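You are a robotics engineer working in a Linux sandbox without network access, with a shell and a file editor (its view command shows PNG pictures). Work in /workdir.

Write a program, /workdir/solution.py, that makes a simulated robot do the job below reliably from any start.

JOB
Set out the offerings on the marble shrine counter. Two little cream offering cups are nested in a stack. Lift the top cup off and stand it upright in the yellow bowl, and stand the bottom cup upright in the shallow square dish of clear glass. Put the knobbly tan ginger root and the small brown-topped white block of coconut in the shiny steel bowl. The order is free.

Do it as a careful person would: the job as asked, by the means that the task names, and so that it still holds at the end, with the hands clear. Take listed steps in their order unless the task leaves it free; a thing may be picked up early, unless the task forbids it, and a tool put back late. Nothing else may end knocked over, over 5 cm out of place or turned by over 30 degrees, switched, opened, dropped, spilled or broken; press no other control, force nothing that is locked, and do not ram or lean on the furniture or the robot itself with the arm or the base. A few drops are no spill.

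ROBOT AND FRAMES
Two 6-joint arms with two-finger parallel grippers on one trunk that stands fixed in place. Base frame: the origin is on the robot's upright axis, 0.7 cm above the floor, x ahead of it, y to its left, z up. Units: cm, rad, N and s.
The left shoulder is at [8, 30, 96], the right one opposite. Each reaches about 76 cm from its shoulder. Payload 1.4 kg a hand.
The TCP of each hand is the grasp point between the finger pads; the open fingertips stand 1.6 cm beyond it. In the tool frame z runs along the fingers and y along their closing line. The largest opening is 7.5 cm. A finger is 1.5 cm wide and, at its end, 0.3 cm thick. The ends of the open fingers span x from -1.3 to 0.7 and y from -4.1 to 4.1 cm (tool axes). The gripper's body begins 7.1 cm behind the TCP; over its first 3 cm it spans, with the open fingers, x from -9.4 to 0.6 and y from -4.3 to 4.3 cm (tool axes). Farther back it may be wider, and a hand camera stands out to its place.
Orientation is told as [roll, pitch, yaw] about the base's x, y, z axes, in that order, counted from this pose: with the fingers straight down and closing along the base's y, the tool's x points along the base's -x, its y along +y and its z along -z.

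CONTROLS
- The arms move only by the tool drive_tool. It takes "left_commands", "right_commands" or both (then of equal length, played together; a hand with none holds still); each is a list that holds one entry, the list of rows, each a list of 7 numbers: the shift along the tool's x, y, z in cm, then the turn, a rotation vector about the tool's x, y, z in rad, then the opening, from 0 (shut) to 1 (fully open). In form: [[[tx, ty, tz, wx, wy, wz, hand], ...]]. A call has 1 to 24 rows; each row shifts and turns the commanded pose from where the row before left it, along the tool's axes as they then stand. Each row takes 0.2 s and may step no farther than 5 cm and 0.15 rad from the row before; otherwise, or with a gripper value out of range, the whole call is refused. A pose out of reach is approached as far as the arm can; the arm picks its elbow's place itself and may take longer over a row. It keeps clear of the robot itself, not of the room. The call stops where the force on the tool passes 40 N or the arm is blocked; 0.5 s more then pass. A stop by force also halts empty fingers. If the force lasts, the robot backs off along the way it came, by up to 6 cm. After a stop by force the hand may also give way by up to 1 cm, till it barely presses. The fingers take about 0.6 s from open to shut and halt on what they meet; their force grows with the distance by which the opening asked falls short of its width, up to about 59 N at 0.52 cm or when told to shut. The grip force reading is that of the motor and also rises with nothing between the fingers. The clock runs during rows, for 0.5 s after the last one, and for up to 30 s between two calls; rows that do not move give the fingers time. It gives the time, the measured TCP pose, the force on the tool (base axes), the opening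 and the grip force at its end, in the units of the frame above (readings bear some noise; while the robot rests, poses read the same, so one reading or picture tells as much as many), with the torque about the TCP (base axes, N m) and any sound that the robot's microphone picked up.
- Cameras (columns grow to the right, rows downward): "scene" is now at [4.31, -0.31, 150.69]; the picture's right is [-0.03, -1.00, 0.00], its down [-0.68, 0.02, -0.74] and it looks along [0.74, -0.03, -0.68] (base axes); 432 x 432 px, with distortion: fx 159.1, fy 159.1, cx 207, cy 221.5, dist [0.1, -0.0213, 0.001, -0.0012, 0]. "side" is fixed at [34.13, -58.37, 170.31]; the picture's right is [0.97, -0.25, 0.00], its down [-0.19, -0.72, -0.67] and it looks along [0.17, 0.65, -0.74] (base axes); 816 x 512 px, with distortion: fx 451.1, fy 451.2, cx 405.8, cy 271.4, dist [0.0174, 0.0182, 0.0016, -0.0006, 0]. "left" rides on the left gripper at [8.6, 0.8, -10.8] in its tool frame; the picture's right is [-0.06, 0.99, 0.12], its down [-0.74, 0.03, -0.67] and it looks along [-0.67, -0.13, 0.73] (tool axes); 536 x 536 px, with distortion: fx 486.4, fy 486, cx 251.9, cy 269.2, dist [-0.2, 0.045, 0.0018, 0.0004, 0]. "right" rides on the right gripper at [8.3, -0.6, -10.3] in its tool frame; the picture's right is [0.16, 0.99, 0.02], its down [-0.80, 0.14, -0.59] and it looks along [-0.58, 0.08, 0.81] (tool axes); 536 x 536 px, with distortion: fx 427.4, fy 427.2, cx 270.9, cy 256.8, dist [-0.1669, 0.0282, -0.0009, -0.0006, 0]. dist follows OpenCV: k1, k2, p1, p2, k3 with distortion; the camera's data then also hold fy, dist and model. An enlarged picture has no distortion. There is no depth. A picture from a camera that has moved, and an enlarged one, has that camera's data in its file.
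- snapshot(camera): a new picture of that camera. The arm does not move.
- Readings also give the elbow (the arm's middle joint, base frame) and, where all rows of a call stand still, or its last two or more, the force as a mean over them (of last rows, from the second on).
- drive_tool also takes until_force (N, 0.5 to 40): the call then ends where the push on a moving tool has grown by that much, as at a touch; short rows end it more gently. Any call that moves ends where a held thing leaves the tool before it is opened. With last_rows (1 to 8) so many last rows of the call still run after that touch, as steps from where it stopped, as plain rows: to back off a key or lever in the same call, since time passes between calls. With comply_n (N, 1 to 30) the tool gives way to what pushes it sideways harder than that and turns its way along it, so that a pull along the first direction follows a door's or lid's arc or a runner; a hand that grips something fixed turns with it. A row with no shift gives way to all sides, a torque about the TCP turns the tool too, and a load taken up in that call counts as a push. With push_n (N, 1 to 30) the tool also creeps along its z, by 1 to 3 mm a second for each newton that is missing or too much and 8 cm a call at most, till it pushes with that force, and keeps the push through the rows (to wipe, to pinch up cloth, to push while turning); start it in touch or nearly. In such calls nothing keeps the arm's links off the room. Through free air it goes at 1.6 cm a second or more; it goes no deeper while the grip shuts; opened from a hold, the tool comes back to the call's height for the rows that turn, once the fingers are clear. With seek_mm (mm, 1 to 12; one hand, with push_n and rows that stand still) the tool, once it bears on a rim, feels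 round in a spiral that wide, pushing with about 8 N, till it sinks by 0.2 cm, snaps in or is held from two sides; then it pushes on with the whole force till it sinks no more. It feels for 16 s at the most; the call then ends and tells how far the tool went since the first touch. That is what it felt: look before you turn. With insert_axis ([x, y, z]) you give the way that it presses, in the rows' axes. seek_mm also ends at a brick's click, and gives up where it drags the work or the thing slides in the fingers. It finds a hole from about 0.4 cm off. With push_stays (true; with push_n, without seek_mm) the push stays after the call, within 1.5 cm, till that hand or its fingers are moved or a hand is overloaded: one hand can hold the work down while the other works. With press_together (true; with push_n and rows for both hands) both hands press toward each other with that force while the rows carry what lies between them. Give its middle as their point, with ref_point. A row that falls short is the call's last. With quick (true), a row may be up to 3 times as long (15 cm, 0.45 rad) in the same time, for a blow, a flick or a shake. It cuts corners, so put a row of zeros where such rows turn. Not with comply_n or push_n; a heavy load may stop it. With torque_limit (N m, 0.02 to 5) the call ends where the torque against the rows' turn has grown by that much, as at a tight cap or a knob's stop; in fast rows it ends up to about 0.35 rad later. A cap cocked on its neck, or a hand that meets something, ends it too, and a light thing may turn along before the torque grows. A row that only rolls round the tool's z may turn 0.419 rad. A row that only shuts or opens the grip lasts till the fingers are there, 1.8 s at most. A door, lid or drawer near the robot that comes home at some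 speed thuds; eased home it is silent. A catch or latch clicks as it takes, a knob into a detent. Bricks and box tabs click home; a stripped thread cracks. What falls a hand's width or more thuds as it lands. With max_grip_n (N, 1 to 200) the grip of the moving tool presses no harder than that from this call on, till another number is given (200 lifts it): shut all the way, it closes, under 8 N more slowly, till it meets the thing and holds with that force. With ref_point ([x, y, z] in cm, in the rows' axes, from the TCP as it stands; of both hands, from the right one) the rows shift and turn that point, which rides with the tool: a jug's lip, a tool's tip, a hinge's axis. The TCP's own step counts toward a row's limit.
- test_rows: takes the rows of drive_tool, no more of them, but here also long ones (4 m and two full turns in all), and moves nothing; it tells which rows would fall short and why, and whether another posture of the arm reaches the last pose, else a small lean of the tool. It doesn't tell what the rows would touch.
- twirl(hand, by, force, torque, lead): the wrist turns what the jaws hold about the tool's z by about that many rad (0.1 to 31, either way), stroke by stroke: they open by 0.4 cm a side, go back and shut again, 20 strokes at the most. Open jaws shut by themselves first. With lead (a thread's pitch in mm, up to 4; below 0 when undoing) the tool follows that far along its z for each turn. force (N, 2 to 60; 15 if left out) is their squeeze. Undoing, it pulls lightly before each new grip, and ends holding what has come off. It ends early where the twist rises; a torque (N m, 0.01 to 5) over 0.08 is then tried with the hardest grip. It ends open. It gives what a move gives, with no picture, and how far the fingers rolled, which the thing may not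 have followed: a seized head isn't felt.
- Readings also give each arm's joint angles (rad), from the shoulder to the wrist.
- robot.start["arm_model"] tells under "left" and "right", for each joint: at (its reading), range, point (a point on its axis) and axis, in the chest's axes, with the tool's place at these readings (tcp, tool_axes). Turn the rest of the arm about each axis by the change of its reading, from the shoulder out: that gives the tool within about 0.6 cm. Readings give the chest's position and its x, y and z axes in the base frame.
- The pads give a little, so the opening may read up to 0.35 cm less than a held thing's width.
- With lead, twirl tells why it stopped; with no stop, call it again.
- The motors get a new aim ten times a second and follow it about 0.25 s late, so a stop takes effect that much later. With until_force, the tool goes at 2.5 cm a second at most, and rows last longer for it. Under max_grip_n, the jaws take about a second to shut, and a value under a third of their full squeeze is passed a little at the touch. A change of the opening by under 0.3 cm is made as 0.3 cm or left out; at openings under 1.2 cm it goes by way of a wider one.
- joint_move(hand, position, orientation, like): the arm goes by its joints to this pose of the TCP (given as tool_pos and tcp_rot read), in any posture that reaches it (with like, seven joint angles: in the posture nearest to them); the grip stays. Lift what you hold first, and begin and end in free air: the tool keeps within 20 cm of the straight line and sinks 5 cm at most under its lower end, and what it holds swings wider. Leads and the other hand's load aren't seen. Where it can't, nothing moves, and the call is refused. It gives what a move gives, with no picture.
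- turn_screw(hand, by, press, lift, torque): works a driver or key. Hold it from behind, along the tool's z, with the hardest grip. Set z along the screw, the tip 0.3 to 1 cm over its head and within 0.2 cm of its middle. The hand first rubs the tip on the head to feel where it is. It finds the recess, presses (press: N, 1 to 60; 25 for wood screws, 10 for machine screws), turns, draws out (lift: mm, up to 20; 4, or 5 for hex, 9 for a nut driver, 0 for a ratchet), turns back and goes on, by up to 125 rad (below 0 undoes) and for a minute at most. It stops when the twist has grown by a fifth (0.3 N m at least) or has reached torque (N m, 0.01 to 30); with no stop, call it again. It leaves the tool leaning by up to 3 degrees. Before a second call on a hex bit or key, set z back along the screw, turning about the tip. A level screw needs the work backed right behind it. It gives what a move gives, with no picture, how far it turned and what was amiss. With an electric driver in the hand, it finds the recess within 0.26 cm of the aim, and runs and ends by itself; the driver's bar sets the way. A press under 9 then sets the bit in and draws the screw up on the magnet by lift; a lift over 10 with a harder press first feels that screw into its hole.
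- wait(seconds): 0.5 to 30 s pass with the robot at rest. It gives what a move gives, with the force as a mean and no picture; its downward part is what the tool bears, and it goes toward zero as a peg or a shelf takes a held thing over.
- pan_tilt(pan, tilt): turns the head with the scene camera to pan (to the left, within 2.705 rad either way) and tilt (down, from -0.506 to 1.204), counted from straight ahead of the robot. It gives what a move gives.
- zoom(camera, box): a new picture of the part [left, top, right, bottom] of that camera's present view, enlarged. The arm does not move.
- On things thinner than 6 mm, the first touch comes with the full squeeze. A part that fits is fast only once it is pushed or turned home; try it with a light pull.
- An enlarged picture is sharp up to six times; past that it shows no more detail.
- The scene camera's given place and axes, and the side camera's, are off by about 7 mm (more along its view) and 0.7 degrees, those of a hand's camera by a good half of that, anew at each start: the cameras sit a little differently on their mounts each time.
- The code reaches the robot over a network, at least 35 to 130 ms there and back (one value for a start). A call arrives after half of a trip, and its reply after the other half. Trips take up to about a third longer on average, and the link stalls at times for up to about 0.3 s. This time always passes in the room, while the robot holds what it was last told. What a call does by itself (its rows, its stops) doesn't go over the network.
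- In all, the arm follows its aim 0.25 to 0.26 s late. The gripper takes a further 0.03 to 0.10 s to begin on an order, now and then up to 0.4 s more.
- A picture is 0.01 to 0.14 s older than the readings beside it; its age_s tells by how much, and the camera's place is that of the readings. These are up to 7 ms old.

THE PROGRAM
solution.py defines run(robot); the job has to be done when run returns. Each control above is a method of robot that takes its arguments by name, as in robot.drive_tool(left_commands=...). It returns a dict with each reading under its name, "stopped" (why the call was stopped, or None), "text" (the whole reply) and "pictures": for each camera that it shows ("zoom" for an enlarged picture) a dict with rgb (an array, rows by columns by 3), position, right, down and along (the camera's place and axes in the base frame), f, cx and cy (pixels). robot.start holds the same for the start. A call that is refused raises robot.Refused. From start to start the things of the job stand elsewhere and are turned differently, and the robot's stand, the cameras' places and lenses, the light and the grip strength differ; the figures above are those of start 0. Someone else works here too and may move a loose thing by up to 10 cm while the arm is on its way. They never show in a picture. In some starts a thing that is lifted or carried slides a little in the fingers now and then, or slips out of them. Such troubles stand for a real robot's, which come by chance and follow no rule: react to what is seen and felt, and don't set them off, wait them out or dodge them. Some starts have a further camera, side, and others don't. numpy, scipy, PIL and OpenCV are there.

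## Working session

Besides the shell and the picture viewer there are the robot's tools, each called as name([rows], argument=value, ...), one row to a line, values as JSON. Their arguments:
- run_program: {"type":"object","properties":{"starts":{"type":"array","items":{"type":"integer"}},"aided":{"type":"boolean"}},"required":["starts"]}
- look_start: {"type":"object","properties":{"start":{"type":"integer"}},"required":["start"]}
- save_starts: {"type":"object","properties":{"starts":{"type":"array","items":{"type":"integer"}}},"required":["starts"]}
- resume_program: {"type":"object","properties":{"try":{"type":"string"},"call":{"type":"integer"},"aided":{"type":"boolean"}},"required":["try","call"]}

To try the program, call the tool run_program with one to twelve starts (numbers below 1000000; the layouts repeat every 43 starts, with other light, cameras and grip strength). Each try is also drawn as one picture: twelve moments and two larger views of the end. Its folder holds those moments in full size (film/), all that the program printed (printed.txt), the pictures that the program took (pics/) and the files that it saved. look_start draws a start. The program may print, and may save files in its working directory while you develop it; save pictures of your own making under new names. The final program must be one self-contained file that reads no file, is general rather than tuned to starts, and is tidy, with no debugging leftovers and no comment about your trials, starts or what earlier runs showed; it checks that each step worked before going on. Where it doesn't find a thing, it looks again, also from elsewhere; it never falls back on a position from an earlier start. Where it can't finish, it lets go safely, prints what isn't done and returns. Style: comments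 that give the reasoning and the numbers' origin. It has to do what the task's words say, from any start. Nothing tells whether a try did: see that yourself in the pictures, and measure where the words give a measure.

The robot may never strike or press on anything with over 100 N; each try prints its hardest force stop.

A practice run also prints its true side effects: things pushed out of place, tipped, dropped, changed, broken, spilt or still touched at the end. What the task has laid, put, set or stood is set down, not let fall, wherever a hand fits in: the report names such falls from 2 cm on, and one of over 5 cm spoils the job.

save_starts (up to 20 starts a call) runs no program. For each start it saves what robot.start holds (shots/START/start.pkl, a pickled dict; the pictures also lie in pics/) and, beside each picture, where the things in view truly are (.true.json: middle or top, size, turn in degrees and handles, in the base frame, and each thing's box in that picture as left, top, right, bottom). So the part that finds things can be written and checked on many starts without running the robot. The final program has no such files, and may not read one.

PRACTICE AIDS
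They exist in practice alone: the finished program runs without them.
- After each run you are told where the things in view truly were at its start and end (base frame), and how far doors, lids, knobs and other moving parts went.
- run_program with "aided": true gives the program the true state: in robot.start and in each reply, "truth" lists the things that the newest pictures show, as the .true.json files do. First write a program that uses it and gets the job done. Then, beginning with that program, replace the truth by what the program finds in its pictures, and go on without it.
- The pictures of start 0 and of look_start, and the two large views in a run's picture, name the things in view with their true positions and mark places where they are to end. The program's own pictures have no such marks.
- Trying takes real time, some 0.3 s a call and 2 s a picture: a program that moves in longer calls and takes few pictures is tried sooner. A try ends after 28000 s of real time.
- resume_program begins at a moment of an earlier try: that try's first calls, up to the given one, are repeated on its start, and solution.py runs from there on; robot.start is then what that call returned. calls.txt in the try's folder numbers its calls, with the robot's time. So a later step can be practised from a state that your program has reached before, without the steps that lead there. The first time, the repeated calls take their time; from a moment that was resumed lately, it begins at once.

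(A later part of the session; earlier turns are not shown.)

```bash
cd /workdir/dev; ls; wc -l parts/*; cat ed.py build.sh; cat parts/00_head.py parts/40_arm.py
```

```text
build.sh
crop.py
debug.py
e.py
e1.py
e2.py
e3.py
ed.py
ev0.pkl
ev1.pkl
g.py
held.sh
kin.py
lg.sh
lib.py
m.png
m2.png
mont.py
mov.py
o0.txt
o1.txt
old
out.txt
ov.py
parts
path.py
pt.py
reg.pkl
rg.py
t1.py
t2.py
tab.py
util.py
v1.py
v10.py
v11.py
v12.py
v13.py
v14.py
v2.py
v3.py
v4.py
v5.py
v6.py
v7.py
v8.py
v9.py
w1.py
w10.py
w11.py
w12.py
w2.py
w3.py
w4.py
w5.py
w6.py
w7.py
w8.py
w9.py
x1.py
x2.py
x3.py
x5.py
x6.py
   82 parts/00_head.py
  113 parts/10_picture.py
  275 parts/20_shapes.py
  255 parts/30_survey.py
  296 parts/40_arm.py
  208 parts/50_plan.py
  406 parts/60_job.py
 1635 total
import os; os.chdir('/workdir/dev')
def sub(f,a,b):
    s=open(f).read(); assert s.count(a)==1,(f,a,s.count(a)); open(f,'w').write(s.replace(a,b))
def cut(f,a,z,b):
    s=open(f).read(); assert s.count(a)==1,(f,a,s.count(a)); i=s.index(a); j=s.index(z,i+1) if z else len(s); open(f,'w').write(s[:i]+b+s[j:])
H,P,S,V,A,L,J=('parts/'+n for n in sorted(os.listdir('parts')))
#!/bin/sh
cd /workdir/dev
if [ "$1" = final ]; then cat parts/*.py > ../solution.py; else cat parts/*.py debug.py $1 > ../solution.py; fi
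python3 -m py_compile ../solution.py && wc -l ../solution.py; rm -rf ../__pycache__
"""Set out the offerings on the shrine counter."""
import contextlib
import copy
import functools
import itertools
from collections import namedtuple

import cv2
import numpy as np
from scipy import ndimage
from scipy.optimize import least_squares
from scipy.spatial.transform import Rotation

UP = np.array([0.0, 0.0, 1.0])
LEVEL = np.array([1.0, 1.0, 0.0])
DEGREE = np.pi / 180

VESSELS = {"yellow": "yellow bowl", "steel": "steel bowl", "glass": "glass dish"}
BOWLS = ("yellow", "steel")
FOODS = ("ginger", "coconut")
# In the order of work: the ginger goes before the coconut, which fits into the room that is left.
HOMES = {"top cup": "yellow", "bottom cup": "glass", "ginger": "steel", "coconut": "steel"}
SLAB = 3.0  # thickness of the marble, cm
SPAN = 70.0  # the arms reach no farther than this along the counter, either way


class Setback(Exception):
    """A step didn't work; the job looks again and tries anew."""


def turn(vector):
    """Rotation matrix (or matrices) of a rotation vector."""
    return Rotation.from_rotvec(vector).as_matrix()


def turn_vector(matrix):
    return Rotation.from_matrix(matrix).as_rotvec()


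def heading(angle):
    """Level unit vector(s) at this angle from the base's x."""
    return np.stack([np.cos(angle), np.sin(angle), np.zeros_like(angle)], -1)


def bearing(vector):
    return np.arctan2(vector[..., 1], vector[..., 0])


def slant(direction):
    """Angle of unit vector(s) from straight down."""
    return np.arccos(np.clip(-direction[..., 2], -1, 1))


def length(vector):
    return np.linalg.norm(vector, axis=-1)


def unit(vector):
    return vector / np.maximum(length(vector), 1e-9)[..., None]


def combinations(*values):
    """Every combination of these values, as one flat array for each."""
    return [grid.ravel() for grid in np.meshgrid(*values, indexing="ij")]


def blur(image, sigma):
    return cv2.GaussianBlur(image, (0, 0), sigma)


def grow(mask, pixels):
    """The mask widened by so many pixels."""
    return cv2.distanceTransform((~mask).astype(np.uint8), cv2.DIST_L2, 3) <= pixels


def sample(image, uv):
    """Bilinear values of an image at pixel places of any shape; 0 outside it."""
    flat = np.nan_to_num(uv).reshape(-1, uv.shape[-2], 2).clip(-9e3, 9e3).astype(np.float32)
    values = cv2.remap(image, flat, None, cv2.INTER_LINEAR)
    return values.reshape(uv.shape[:-1] + image.shape[2:])


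# ---------------------------------------------------------------------- arms

SIDES = {"left": 1.0, "right": -1.0}
# Link lengths (cm) and the forearm's crank (rad), as robot.start["arm_model"] gives them.
UPPER_ARM, FOREARM, CRANK, WRIST, TOOL_AHEAD, TOOL_ASIDE = 26.4, 25.22, 0.2402, 7.4, 16.66, 4.4
# Ranges of swivel, shoulder, elbow and the wrist's pitch, yaw and roll, a little inside the true
# ones. The elbow keeps a bend, for a nearly straight arm can't be steered lengthwise.
LOWEST = np.array([-2.4, -1.45, CRANK + 0.33, -1.44, -1.44, -1.95])
HIGHEST = np.array([2.4, 2.0, 2.95, 1.44, 1.44, 1.95])
# How far each joint's command has to lead it before friction lets it move (rad, on the low side).
FRICTION = np.array([0.002, 0.006, 0.004, 0.002, 0.002, 0.002])
FULL_OPENING = 7.5
RELEASE = 1.0  # how much wider than the load the fingers open to let go, cm
SQUEEZE = 30  # N, half of what the gripper can: firm, and harmless to china, root and dried nut
CORNER = np.array([0.6, 0.0, 1.6])  # of the fingertips: their lowest point when the hand tilts forward
# A finger's two outer edges as its camera sees them: x, distance from the pad's face, z (tool axes).
FINGER_EDGES = ([(0.6, 0, 1.6), (-0.73, 0, 1.6), (-3.93, 0, -3.0)],
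                [(0.6, 0.24, 1.6), (0.6, 0.52, 0), (0.6, 0.74, -1.2), (0.6, 2.16, -4.5)])


def orientation(yaw, tilt):
    """Tool axes with a level closing line, the fingers tilted from straight down toward `yaw`."""
    yaw, tilt = np.broadcast_arrays(yaw, tilt)
    z = np.sin(tilt)[..., None] * heading(yaw) - np.cos(tilt)[..., None] * UP
    y = heading(yaw + np.pi / 2)
    return np.stack([np.cross(y, z), y, z], -1)


def both_fingers(points, width):
    """Points of one finger, with y counted from its pad, on each of the two at this opening."""
    points = np.array(points, float) + (0, width / 2, 0)
    return points, points * (1, -1, 1)


def finger_mask(picture, width):
    """What the fingers cover in a picture that is given in the tool's frame."""
    back, side = FINGER_EDGES
    blade, root = [*back, *side[:3]], [*back[1:], *side[2:], (0.6, 3, -6), (-9, 0, -6)]
    return np.any([hull_mask(picture, part) for points in (blade, root) for part in both_fingers(points, width)], 0)


class Arm:
    """One arm. Its poses and joint angles are the true ones, in the chart's frame, not those read."""

    def __init__(self, robot, hand):
        self.robot, self.hand = robot, hand
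        self.base = np.array([6.0, 30 * SIDES[hand], 96.0])  # on the swivel's axis
        self.reply = robot.start
        # The true tool differs from its reading as by errors of the wrist's joints and a shift.
        self.shift, self.wrist_error, self.located = np.zeros(3), np.zeros(6), False
        self.command = self.reading()
        self.aim = self.joints(*self.command)
        self.sense, self.trim = np.zeros(6), np.zeros(6)
        self.opening = FULL_OPENING
        self.held, self.held_width = None, 0.0  # a thing in the tool's frame, and the opening it gives
        self.lens = (np.array(robot.start["pictures"][hand]["position"]) - self.command[0]) @ self.command[1]
        self.mount_errors = []

    def reading(self):
        axes = Rotation.from_euler("xyz", self.reply[self.hand + "_tcp_rot"]).as_matrix() * (-1, 1, -1)
        return np.array(self.reply[self.hand + "_tool_pos"], float), axes

    def measured(self):
        position, axes = self.reading()
        return self.joints(position + self.shift, axes) + self.wrist_error

    def pose(self):
        return self.pose_at(self.measured())

    def correct(self, position, axes):
        """Take this as the tool's present pose."""
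        joints = self.measured()
        turns = least_squares(lambda x: turn_vector(axes.T @ self.links(joints + np.r_[0, 0, 0, x])[1]), np.zeros(3))
        change = np.r_[0, 0, 0, turns.x]
        self.wrist_error, self.aim = self.wrist_error + change, self.aim + change
        self.shift = self.shift + position - self.pose()[0]
        self.located = True

    def width(self):
        return self.reply[self.hand + "_width"]

    def links(self, joints):
        """Places of shoulder, elbow, wrist and TCP, and the tool's axes, as they would be read."""
        swivel, shoulder, elbow, pitch, yaw, roll = np.moveaxis(joints, -1, 0)[..., None]
        out, across = heading(swivel[..., 0]), heading(swivel[..., 0] + np.pi / 2)

        def along(angle):
            return np.sin(angle) * out + np.cos(angle) * UP

        droop = shoulder + elbow + pitch
        z = np.cos(yaw) * along(droop) + np.sin(yaw) * across
        under = along(droop + np.pi / 2)
        x = np.cos(roll) * under + np.sin(roll) * np.cross(z, under)
        steps = [self.base + 2 * out, UPPER_ARM * along(shoulder), FOREARM * along(shoulder + elbow - CRANK),
                 WRIST * along(droop) + TOOL_AHEAD * z + TOOL_ASIDE * x]
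        return np.cumsum(steps, 0), np.stack([x, np.cross(z, x), z], -1)

    def pose_at(self, joints):
        places, axes = self.links(joints)
        return places[3] + self.shift, axes

    def joints(self, position, axes):
        """Joint angles for true poses; out of reach, the elbow comes out straight."""
        x, z = axes[..., 0], axes[..., 2]
        wrist = position - self.shift - TOOL_AHEAD * z - TOOL_ASIDE * x - self.base
        swivel = bearing(wrist)
        out, across = heading(swivel), heading(swivel + np.pi / 2)
        droop = np.arctan2((z * out).sum(-1), z[..., 2]) % (2 * np.pi)
        ahead = length(wrist * LEVEL) - 2 - WRIST * np.sin(droop)
        high = wrist[..., 2] - WRIST * np.cos(droop)
        cosine = (ahead ** 2 + high ** 2 - UPPER_ARM ** 2 - FOREARM ** 2) / (2 * UPPER_ARM * FOREARM)
        bend = np.arccos(cosine.clip(-1, 1))
        shoulder = np.arctan2(ahead, high) - np.arctan2(FOREARM * np.sin(bend), UPPER_ARM + FOREARM * np.cos(bend))
        under = np.cos(droop)[..., None] * out - np.sin(droop)[..., None] * UP
        roll = np.arctan2((x * np.cross(z, under)).sum(-1), (x * under).sum(-1))
        return np.stack([swivel, shoulder, bend + CRANK, droop - shoulder - bend - CRANK,
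                         np.arcsin((z * across).sum(-1).clip(-1, 1)), roll], -1)

    def reaches(self, position, axes):
        joints = self.joints(position, axes)
        return ((joints > LOWEST) & (joints < HIGHEST)).all(-1)

    def nearest(self, position, axes):
        """Joints for a pose; if need be with the fingers tilted up, which reaches farther, or drawn back."""
        tilts, backs = combinations(np.arange(0, 41) * DEGREE, np.arange(0, 8.0, 0.5))
        way = bearing(position - self.base)
        positions = position - backs[:, None] * heading(way)
        turned = turn(tilts[:, None] * heading(way - np.pi / 2)) @ axes
        best = np.argmin(tilts + 0.15 * backs + 9 * ~self.reaches(positions, turned))
        return self.joints(positions[best], turned[best]).clip(LOWEST, HIGHEST)

    def folded(self):
        """Joints with the hand before the chest, clear of the counter and below the head's view of it."""
        side = SIDES[self.hand]
        return self.joints(np.array([16, 9 * side, 103]) + self.shift,
                           orientation(-65 * DEGREE * side, 60 * DEGREE)) + self.wrist_error

    def balls(self, joints, width):
        """Centres and radii of balls that stand for the hand and the arm at these joint angles."""
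        share, z = combinations((0, 0.4, 1), (1.6, 1.0, 0.3, -0.5, -1.4, -2.4, -3.4, -4.4, -5.4))
        x = 0.6 - share * (1.33 + 0.7 * (1.6 - z))
        thickness = np.interp(-z, (-1.6, 0, 1.2, 5.4), (0.24, 0.52, 0.74, 2.55))
        fingers = np.vstack(both_fingers(np.column_stack([x, thickness, z]), width))
        housing = np.column_stack(combinations((-0.4, -8.4), (-3.6, -1.2, 1.2, 3.6), (-6.3, -7.9)))
        camera = self.lens + (0.7, 0, -1.0)  # a 2 cm cube behind its lens, on a stalk
        stalk = np.linspace((0.5, 0, -12), camera, 5)[:-1]
        motor = np.linspace((-4.4, 0, -10), (-4.4, 0, -19), 3)
        groups = [(fingers, 0.0), (housing, 1.2), (camera[None], 1.45), (stalk, 0.9), (motor, 3.6)]
        places, axes = self.links(joints)
        hand = np.vstack([points for points, _ in groups]) @ np.swapaxes(axes, -1, -2)
        arm = np.concatenate([np.linspace(places[i], places[i + 1], 5, axis=-2)[..., 1:, :] for i in (0, 1)], -2)
        radii = np.concatenate([np.full(len(points), radius) for points, radius in groups] + [np.full(8, 4.0)])
        return np.concatenate([hand + places[3][..., None, :], arm], -2) + self.shift, radii

    def mask(self, picture):
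        """What the arm and its load cover in a picture from the head, with a margin for their doubt."""
        centres, radii = self.balls(self.aim, self.width())
        corners = unit(np.column_stack(combinations(*[(-1.0, 0, 1)] * 3)))
        shells = centres[:, None] + (radii[:, None, None] + (0.6 if self.located else 1.2)) * corners
        parts = [shells[:27], shells[27:54], shells[54:70], shells[70:75], shells[[75, 76, 77, -1]],
                 shells[78:82], shells[81:]]
        mask = np.any([hull_mask(picture, part.reshape(-1, 3)) for part in parts], 0)
        return mask | self.load().mask(picture) if self.held else mask

    def load(self):
        return self.held.moved(*self.pose())

    def drive(self, steps):
        """Send one row for each of these joint aims, each led by the friction and the trim."""
        for start in range(0, len(steps), 24):
            rows, (position, before) = [], self.command
            for joints, sense in steps[start:start + 24]:
                led = joints - self.wrist_error + sense * FRICTION + self.trim
                places, axes = self.links(led.clip(LOWEST - 0.06, HIGHEST + 0.06))
                rows.append(np.r_[(places[3] - position) @ before, turn_vector(before.T @ axes),
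                                  self.opening / FULL_OPENING].tolist())
                position, before = places[3], axes
            self.reply = self.robot.drive_tool(**{self.hand + "_commands": [rows]}, max_grip_n=SQUEEZE)
            self.command, self.aim, self.sense = (position, before), joints, sense
            if self.reply["stopped"]:  # the robot then takes the measured pose as the commanded one
                self.command, self.aim, self.trim = self.reading(), self.measured(), np.zeros(6)
            self.feel_load()
            if self.reply["stopped"]:
                raise Setback(f"the {self.hand} arm was stopped")

    def feel_load(self):
        """Fingers that have closed farther than on their load have lost it."""
        if self.held and self.width() < self.held_width - 1.0:
            self.held, self.opening = None, self.width()
            raise Setback(f"the load slipped out of the {self.hand} hand")

    def sense_toward(self, change):
        return np.where(np.abs(change) > 0.002, np.sign(change), self.sense)

    def follow(self, waypoints, pace=3.0):
        """Go through these joint angles in straight lines, at `pace` cm a row."""
        steps = []
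        for start, end in zip([self.aim, *waypoints], waypoints):
            positions, axes = self.pose_at(np.linspace(start, end, 9))
            travel = length(np.diff(positions, axis=0)).max()
            turning = length(turn_vector(axes[1:] @ axes[:-1].transpose(0, 2, 1))).max()
            count = int(np.ceil(8 * max(travel, 35 * turning) / pace))
            self.sense = self.sense_toward(end - start)
            steps += [(joints, self.sense) for joints in np.linspace(start, end, count + 1)[1:]]
        self.drive(steps)

    def settle(self, joints, tolerance=0.12, rounds=6):
        """Go slowly to these joint angles, and trim the command till the readings agree."""
        self.follow([joints], pace=1.0)
        for _ in range(rounds):
            if np.abs(self.pose_at(joints)[0] - self.pose()[0]).max() < tolerance:
                break
            error = (joints - self.measured()).clip(-0.03, 0.03)
            self.trim = (self.trim + 0.9 * error).clip(-0.04, 0.04)
            if abs(self.trim[1]) == 0.04:  # more than sag and friction ask of the shoulder: the hand is blocked
                self.trim = np.zeros(6)
                return self.drive([(joints, self.sense)])
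            self.drive([(joints, self.sense_toward(error))])

    def grip(self, opening):
        self.opening = float(np.clip(opening, 0, FULL_OPENING))
        self.drive([(self.aim, self.sense)] * 2)

    def take(self, thing, width):
        """Shut the fingers on a thing of about this width; False, with the fingers open, if it isn't there."""
        opening = self.opening
        self.grip(0)
        if abs(self.width() - width) > 1.2:
            self.grip(opening)
            return False
        held = thing.seen_from(*self.pose())
        self.held, self.held_width = held.moved(held.middle * (0, -1, 0)), self.width()  # the pads centre it
        return True

    def touch_down(self, position, axes, beyond):
        """Lower the load to this pose and up to `beyond` cm farther, till the hand stops following."""
        aims, heights = [self.aim], [self.pose()[0][2]]
        for rise in np.arange(0.6, -beyond - 0.01, -0.3):
            self.follow([self.nearest(position + rise * UP, axes)])
            aims.append(self.aim)
            heights.append(self.pose()[0][2])
            # The arm yields about 0.25 cm a newton, so two steps in touch press with some 2 N.
            if rise < 0.1 and heights[-3] - heights[-1] < 0.25:
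                return self.drive([(aims[-3], self.sense)])

    def release(self):
        """Let go by degrees, for pads that spring open can flick a light thing over."""
        self.held, width = None, self.width()
        for gap in (-0.2, 0.12, 0.45, RELEASE):  # the gripper takes no step under 0.3 cm
            self.grip(width + gap)

    def pause(self, seconds):
        self.reply = self.robot.wait(seconds=seconds)
        self.feel_load()

    def photo(self):
        """A picture from the hand, in the tool's frame; the fingertips in it set the camera's place right."""
        position, axes = self.reading()
        picture = Picture.of(self.robot.snapshot(camera=self.hand)["pictures"][self.hand])
        picture = picture.moved(-position @ axes, axes.T)
        if not self.held and len(self.mount_errors) < 5:
            lines = [pair for edge in FINGER_EDGES for line in both_fingers(edge, self.width())
                     for pair in zip(line, line[1:])]
            points = np.vstack([np.linspace(a, b, 12)[1:-1] for a, b in lines])
            tangents = np.repeat([b - a for a, b in lines], 10, 0)
            edges, error = Edges(picture, ~picture.valid), np.zeros(3)
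            for soft, spread in ((8, 0.45), (2.5, 0.15), (0.8, 0.06)):
                error, score = climb(lambda errors: edges.support(points - errors[:, None], tangents,
                                                                  np.ones(len(points)), soft),
                                     error, [spread] * 3, 9, 300)
            if score > 0.6:
                self.mount_errors.append(error)
        if self.mount_errors:
            picture.position += np.median(self.mount_errors, 0)
            self.lens = picture.position
        return picture

    def look(self, chart):
        """Take a picture and find from it the load's pose and the hand's. Gives the picture's edges."""
        picture = self.photo()
        hidden = finger_mask(picture, self.width())
        if self.held:
            self.follow_load(Edges(picture.moved(*self.pose()), hidden))
            hidden |= grow(self.held.mask(picture), 4)
        found = chart.locate(picture, hidden, *self.pose(), 0.45 if self.located else 1.0)
        if found:
            self.correct(*found)
        return Edges(picture.moved(*self.pose()), hidden)

    def follow_load(self, edges):
        """See how far the load has slid in the fingers; its weight takes it downward."""
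        slid = edges.fit(self.load(), shift=(0.1, 0.1, 0.3), soft=7)
        if slid.score > 0.47:
            self.held = slid.seen_from(*self.pose())
```

```bash
cd /workdir/dev; cat parts/50_plan.py
```

```text
# ------------------------------------------------------------------ planning

FLATTEST = 71 * DEGREE  # tilted farther from straight down, a hand at a low thing sees no marble
Grasp = namedtuple("Grasp", "cost position axes opening width held")
Landing = namedtuple("Landing", "cost position axes fall spot above")  # above: where the load clears the rim


def grips(thing):
    """Ways to pinch a thing: (point, its height over the fingertips, closing angle or None, width, cost)."""
    if thing.kind == "stack":
        # 1.2 cm of the top cup stand out, and the fingertips must stay above the lower rim.
        return [(thing.at_height(4.8), 0.85, None, 4.7, 0.0)]
    if thing.kind == "cup" and thing.axes[2, 2] < -0.5:  # on its head
        return [(thing.middle, 0.7, None, 4.3, 0.0)]
    if thing.kind == "cup" and not thing.upright:  # by foot and mouth, which serves only to move it nearer
        return [(thing.middle + 0.5 * UP, 0.4, bearing(thing.axes[:, 2]), 3.5, 30.0)]
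    if thing.kind == "cup":
        # The deeper the pinch, the farther the cup can slide in it; the higher, the farther the hand reaches.
        return [(thing.at_height(3.6), depth, None, 4.7, 1.7 - depth) for depth in (1.7, 1.25, 0.85)]
    along = bearing(thing.axes[:, int(abs(thing.axes[2, 0]) > 0.5)])  # its longest level axis
    if thing.kind == "coconut":
        return [(thing.middle, 0.45, closing, np.ptp(thing.surface @ heading(closing)), cost)
                for closing, cost in ((along + np.pi / 2, 0.0), (along, 0.2))]
    return [(thing.middle, 0.75, along + np.pi / 2, 3.0, 0.0), (thing.middle, 0.75, along, 5.9, 2.0)]


def pinches(thing, way):
    """Families of tool poses that pinch a thing: (tilts to it, positions, axes, width, opening, costs)."""
    if thing.kind == "cup" and not thing.upright and thing.axes[2, 2] > -0.5:
        # On its side: across its rim or its waist, from any side that is free, with the pads' tips.
        tilts, sides = combinations(np.arange(-20, 131, 5) * DEGREE, np.arange(0, 360, 4) * DEGREE)
        axes = thing.axes @ orientation(sides, tilts)
        slants = slant(axes[..., 2])
        costs = np.where(slants < FLATTEST, 3 * (slants - 30 * DEGREE) ** 2, np.inf)
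        for height, width, play, cost in ((3.6, 4.7, 1.8, 0.0), (3.6, 4.7, 1.0, 2.0), (1.4, 4.0, 1.4, 3.0)):
            yield tilts, thing.at_height(height) - axes @ (-0.25, 0, 0.9), axes, width, width + play, cost + costs
    for point, depth, closing, width, cost in grips(thing):
        tilts, yaws = combinations(np.arange(14 * DEGREE, FLATTEST, 2 * DEGREE), way + np.arange(-80, 81, 4) * DEGREE)
        askew = 0 * yaws if closing is None else np.abs((yaws - closing) % np.pi - np.pi / 2) * width
        axes = orientation(yaws, tilts)
        # The point goes in the middle of the stretch that the pads have at its height.
        ahead = np.clip(depth / np.tan(2 * tilts), -0.4, 0.6)
        positions = point - depth * UP - ahead[:, None] * heading(yaws) - axes @ CORNER
        costs = np.where(askew < 1.6, cost + (askew / 0.7) ** 2 + (tilts - 40 * DEGREE) ** 2, np.inf)
        yield tilts, positions, axes, width, min(width + (1.8 if closing is None else 2.8), FULL_OPENING), costs


def attitudes(held, way, in_vessel):
    """Tool axes in which an arm that points this way may let go of a load, and what each costs."""
    if held.kind in FOODS:
        yaws, tilts = combinations(np.radians(np.arange(-45, 46, 15)), np.radians(np.arange(18, 79, 6)))
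        return orientation(way + yaws, tilts), (tilts - 45 * DEGREE) ** 2
    upright = np.arctan2(-held.axes[0, 2], -held.axes[2, 2])
    leans = np.arange(-9, 10, 3) if in_vessel else np.arange(-27, 28, 9)
    yaws, tilts = combinations(np.radians(np.arange(-45, 46, 15)), upright + np.radians(leans))
    axes = orientation(way + yaws, tilts)
    if not in_vessel:
        yaws, tilts, rolls = np.radians(combinations((-30, 0, 30), range(20, 61, 10), range(-100, 101, 20)))
        axes = np.vstack([axes, orientation(way + yaws, tilts) @ turn(rolls[:, None] * UP)])
    # By its shape, a cup rocks back onto its foot from up to 39 degrees, and falls onto its side from up
    # to 128. A fallen cup that can't be stood up at one go is laid down crosswise to the arm, for from
    # there a quarter roll of the wrist does it.
    mouths = axes @ held.axes[:, 2]
    leans, asides = slant(-mouths) / DEGREE, np.abs(bearing(mouths @ turn(way * UP))) / DEGREE
    costs = np.where(leans < 39, (leans / 7) ** 2, 25 + ((leans - 75) / 15) ** 2 + ((asides - 80) / 20) ** 2)
    costs += (np.maximum(slant(axes[..., 2]) - FLATTEST, 0) / 0.15) ** 2
    foot_free = abs(held.axes[1, 2]) < 0.5
    steady = foot_free & (leans < 28) | (leans > 65) & (leans < 120)
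    return axes[steady], costs[steady]


def lifted(thing):
    """What comes along when this thing is pinched and lifted."""
    return Thing("cup", thing.at_height(1.2), thing.axes, thing.scale) if thing.kind == "stack" else thing


class Planner:
    """Chooses poses and ways for one arm among the things that it must not touch."""

    def __init__(self, arm, counter, obstacles):
        self.arm, self.counter, self.obstacles = arm, counter, obstacles

    def clearance(self, joints, width, load=None):
        """Least gap to the surroundings: of the fingers (with their load), and of the rest."""
        centres, radii = self.arm.balls(joints, width)
        if load:
            positions, axes = self.arm.pose_at(joints)
            centres = np.concatenate([centres, positions[:, None] + load.surface @ axes.transpose(0, 2, 1)], 1)
            radii = np.r_[radii, np.zeros(len(load.surface))]
        gaps = self.counter.distance(centres)
        for thing in self.obstacles:
            near = ((centres[..., :2] - thing.place[:2]) ** 2).sum(-1) < (thing.shape.radius + 8) ** 2
            gaps[near] = np.minimum(gaps[near], thing.distance(centres[near]))
        gaps -= radii
        return gaps[:, radii == 0].min(1), gaps[:, radii > 0].min(1)

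    def strain(self, positions, axes, width):
        """A cost for standing at these poses: infinite out of reach or in touch, small where at ease."""
        cost = np.full(len(positions), np.inf)
        able = self.arm.reaches(positions, axes)
        if able.any():
            joints = self.arm.joints(positions[able], axes[able])
            fingers, rest = self.clearance(joints, width)
            ease = (np.maximum(1.2 - rest, 0) ** 2 + 3 * np.maximum(0.8 - fingers, 0) ** 2
                    + 0.4 * joints[:, 4] ** 2 + 8 * np.maximum(LOWEST[2] + 0.3 - joints[:, 2], 0) ** 2)
            cost[able] = np.where(np.minimum(fingers, rest) > 0.15, ease, np.inf)
        return cost

    def grasps(self, thing):
        """The best grasp for each way of pinching and each tilt, cheapest first."""
        found = []
        for tilts, positions, axes, width, opening, costs in pinches(thing, bearing(thing.place - self.arm.base)):
            sight_lines = np.linspace(positions + axes @ self.arm.lens, thing.middle, 9)[:-2]
            sight_gaps = np.min([other.distance(sight_lines) for other in self.obstacles], (0, 1))
            costs = costs + self.strain(positions, axes, opening) + (1.5 - sight_gaps).clip(0, 1.5)
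            for tilt in np.unique(tilts[np.isfinite(costs)]):
                i = np.argmin(np.where(tilts == tilt, costs, np.inf))
                held = lifted(thing).seen_from(positions[i], axes[i])
                found.append(Grasp(costs[i], positions[i], axes[i], opening, width, held))
        return sorted(found, key=lambda grasp: grasp.cost)

    def landing(self, held, width, spots, spot_costs):
        """The best pose to let go of a load over one of these spots, or None."""
        axes, costs = attitudes(held, bearing(spots.mean(0) - self.arm.base), spots[0, 2] > self.counter.z + 0.1)
        how, which = combinations(np.arange(len(axes)), np.arange(len(spots)))
        axes = axes[how]
        positions = spots[which] - axes @ held.middle
        points = positions[:, None] + held.surface @ axes.transpose(0, 2, 1)
        floor, rim = np.full(points.shape[:2], self.counter.z), self.counter.z + 1
        for thing in self.obstacles:
            if length(spots - thing.place).min() < 8:
                floor, rim = np.maximum(floor, thing.top_under(points)), max(rim, thing.surface[:, 2].max())
        aboves = positions + (rim + 1.5 - points[..., 2].min(1))[:, None] * UP
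        positions[:, 2] += (floor - points[..., 2]).max(1)
        falls = (positions + axes @ held.middle - spots[which])[:, 2] - held.shape.height / 2
        per_cm = 4.0 if held.kind == "cup" else 1.5
        costs = costs[how] + spot_costs[which] + per_cm * falls
        best = Landing(np.inf, None, None, None, None, None)
        for rise in np.arange(0, 5.0, 0.25):  # where the hand doesn't fit in, it stops short
            worth = np.flatnonzero((costs + per_cm * rise < best.cost) & (falls + rise < 4.5))
            totals = costs[worth] + per_cm * rise + self.strain(positions[worth] + rise * UP, axes[worth],
                                                                width + RELEASE)
            if len(worth) and totals.min() < best.cost:
                i = worth[np.argmin(totals)]
                best = Landing(totals.min(), positions[i] + rise * UP, axes[i], falls[i] + rise,
                               spots[which[i]], aboves[i])
        return best

    def transfer(self, thing, spots, spot_costs):
        """The grasp that goes best with a landing on one of these spots: (cost, grasp)."""
        best = np.inf, None
        for grasp in self.grasps(thing):
            if grasp.cost + 0.3 > best[0]:
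                break
            landing = self.landing(grasp.held, grasp.width, spots, spot_costs)
            if grasp.cost + landing.cost < best[0]:
                best = grasp.cost + landing.cost, grasp
        return best

    def go_to_see(self, position, axes, back):
        """Go for a look at `position` from about `back` cm before it, clear of everything."""
        yaw, width = bearing(axes[:, 1]) - np.pi / 2, max(self.arm.opening, self.arm.width())
        tilt = np.clip(np.arctan2(axes[:, 2] @ heading(yaw), -axes[2, 2]), 14 * DEGREE, 42 * DEGREE)
        backs, rises = combinations(np.linspace(back, 0, 5), np.arange(0, 10.0, 1.5))
        positions = position - backs[:, None] * heading(yaw) + rises[:, None] * UP
        joints = np.array([self.arm.nearest(p, orientation(yaw, tilt)) for p in positions])
        gaps = np.minimum(*self.clearance(joints, width, self.arm.held))
        costs = rises - backs + 20 * np.maximum((1.5 if self.arm.located else 3.0) - gaps, 0)
        if self.arm.held:  # if it slips, it is to land on the counter
            costs += 20 * np.maximum(self.counter.front + 6 - positions @ self.counter.inward, 0)
        self.go(joints[np.argmin(costs)])

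    def route(self, goal, width):
        """Joint waypoints to the goal: the shortest way, up and back as need be, that keeps clear."""
        arm, ends = self.arm, np.array([self.arm.aim, goal])
        end_places, end_axes = arm.pose_at(ends)
        end_gaps = np.minimum(*self.clearance(ends, width, arm.held))
        margin = 1.8 if arm.located else 3.0

        def leg_cost(start, end):
            joints = np.linspace(start, end, 2 + int(np.abs(end - start).max() / 0.04))
            places = arm.pose_at(joints)[0]
            # Near its ends, a way need be no clearer than they are.
            wanted = np.minimum(margin, (end_gaps + 0.2 * length(places[:, None] - end_places)).min(1) - 0.1)
            lack = np.maximum(wanted - np.minimum(*self.clearance(joints, width, arm.held)), 0).max()
            if arm.held:
                lack += 0.1 * np.maximum(self.counter.front + 4 - places @ self.counter.inward, 0).mean()
            return length(np.diff(places, axis=0)).sum() + 40 * lack

        offsets = list(itertools.product((0, 3, 6, 10, 15), (0, 6, 13, 22)))
        firsts, lasts = ([arm.nearest(place + rise * UP - back * heading(end[0]), axes) for rise, back in offsets
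                          if length((place - arm.base) * LEVEL) - back > 20 or not back]
                         for end, place, axes in zip(ends, end_places, end_axes))
        firsts = [(leg_cost(ends[0], joints), arm.pose_at(joints)[0], joints) for joints in firsts]
        lasts = [(leg_cost(joints, ends[1]), arm.pose_at(joints)[0], joints) for joints in lasts]
        pairs = [(a[0] + b[0], length(a[1] - b[1]), a[2], b[2]) for a in firsts for b in lasts]
        best, way = np.inf, None
        for cost, span, first, last in sorted(pairs, key=lambda pair: pair[0] + pair[1]):
            if cost + span < best - 0.5:
                cost += leg_cost(first, last)
                if cost < best:
                    best, way = cost, [first, last, goal]
        return way

    def go(self, goal):
        self.arm.follow(self.route(goal, max(self.arm.opening, self.arm.width())))
```

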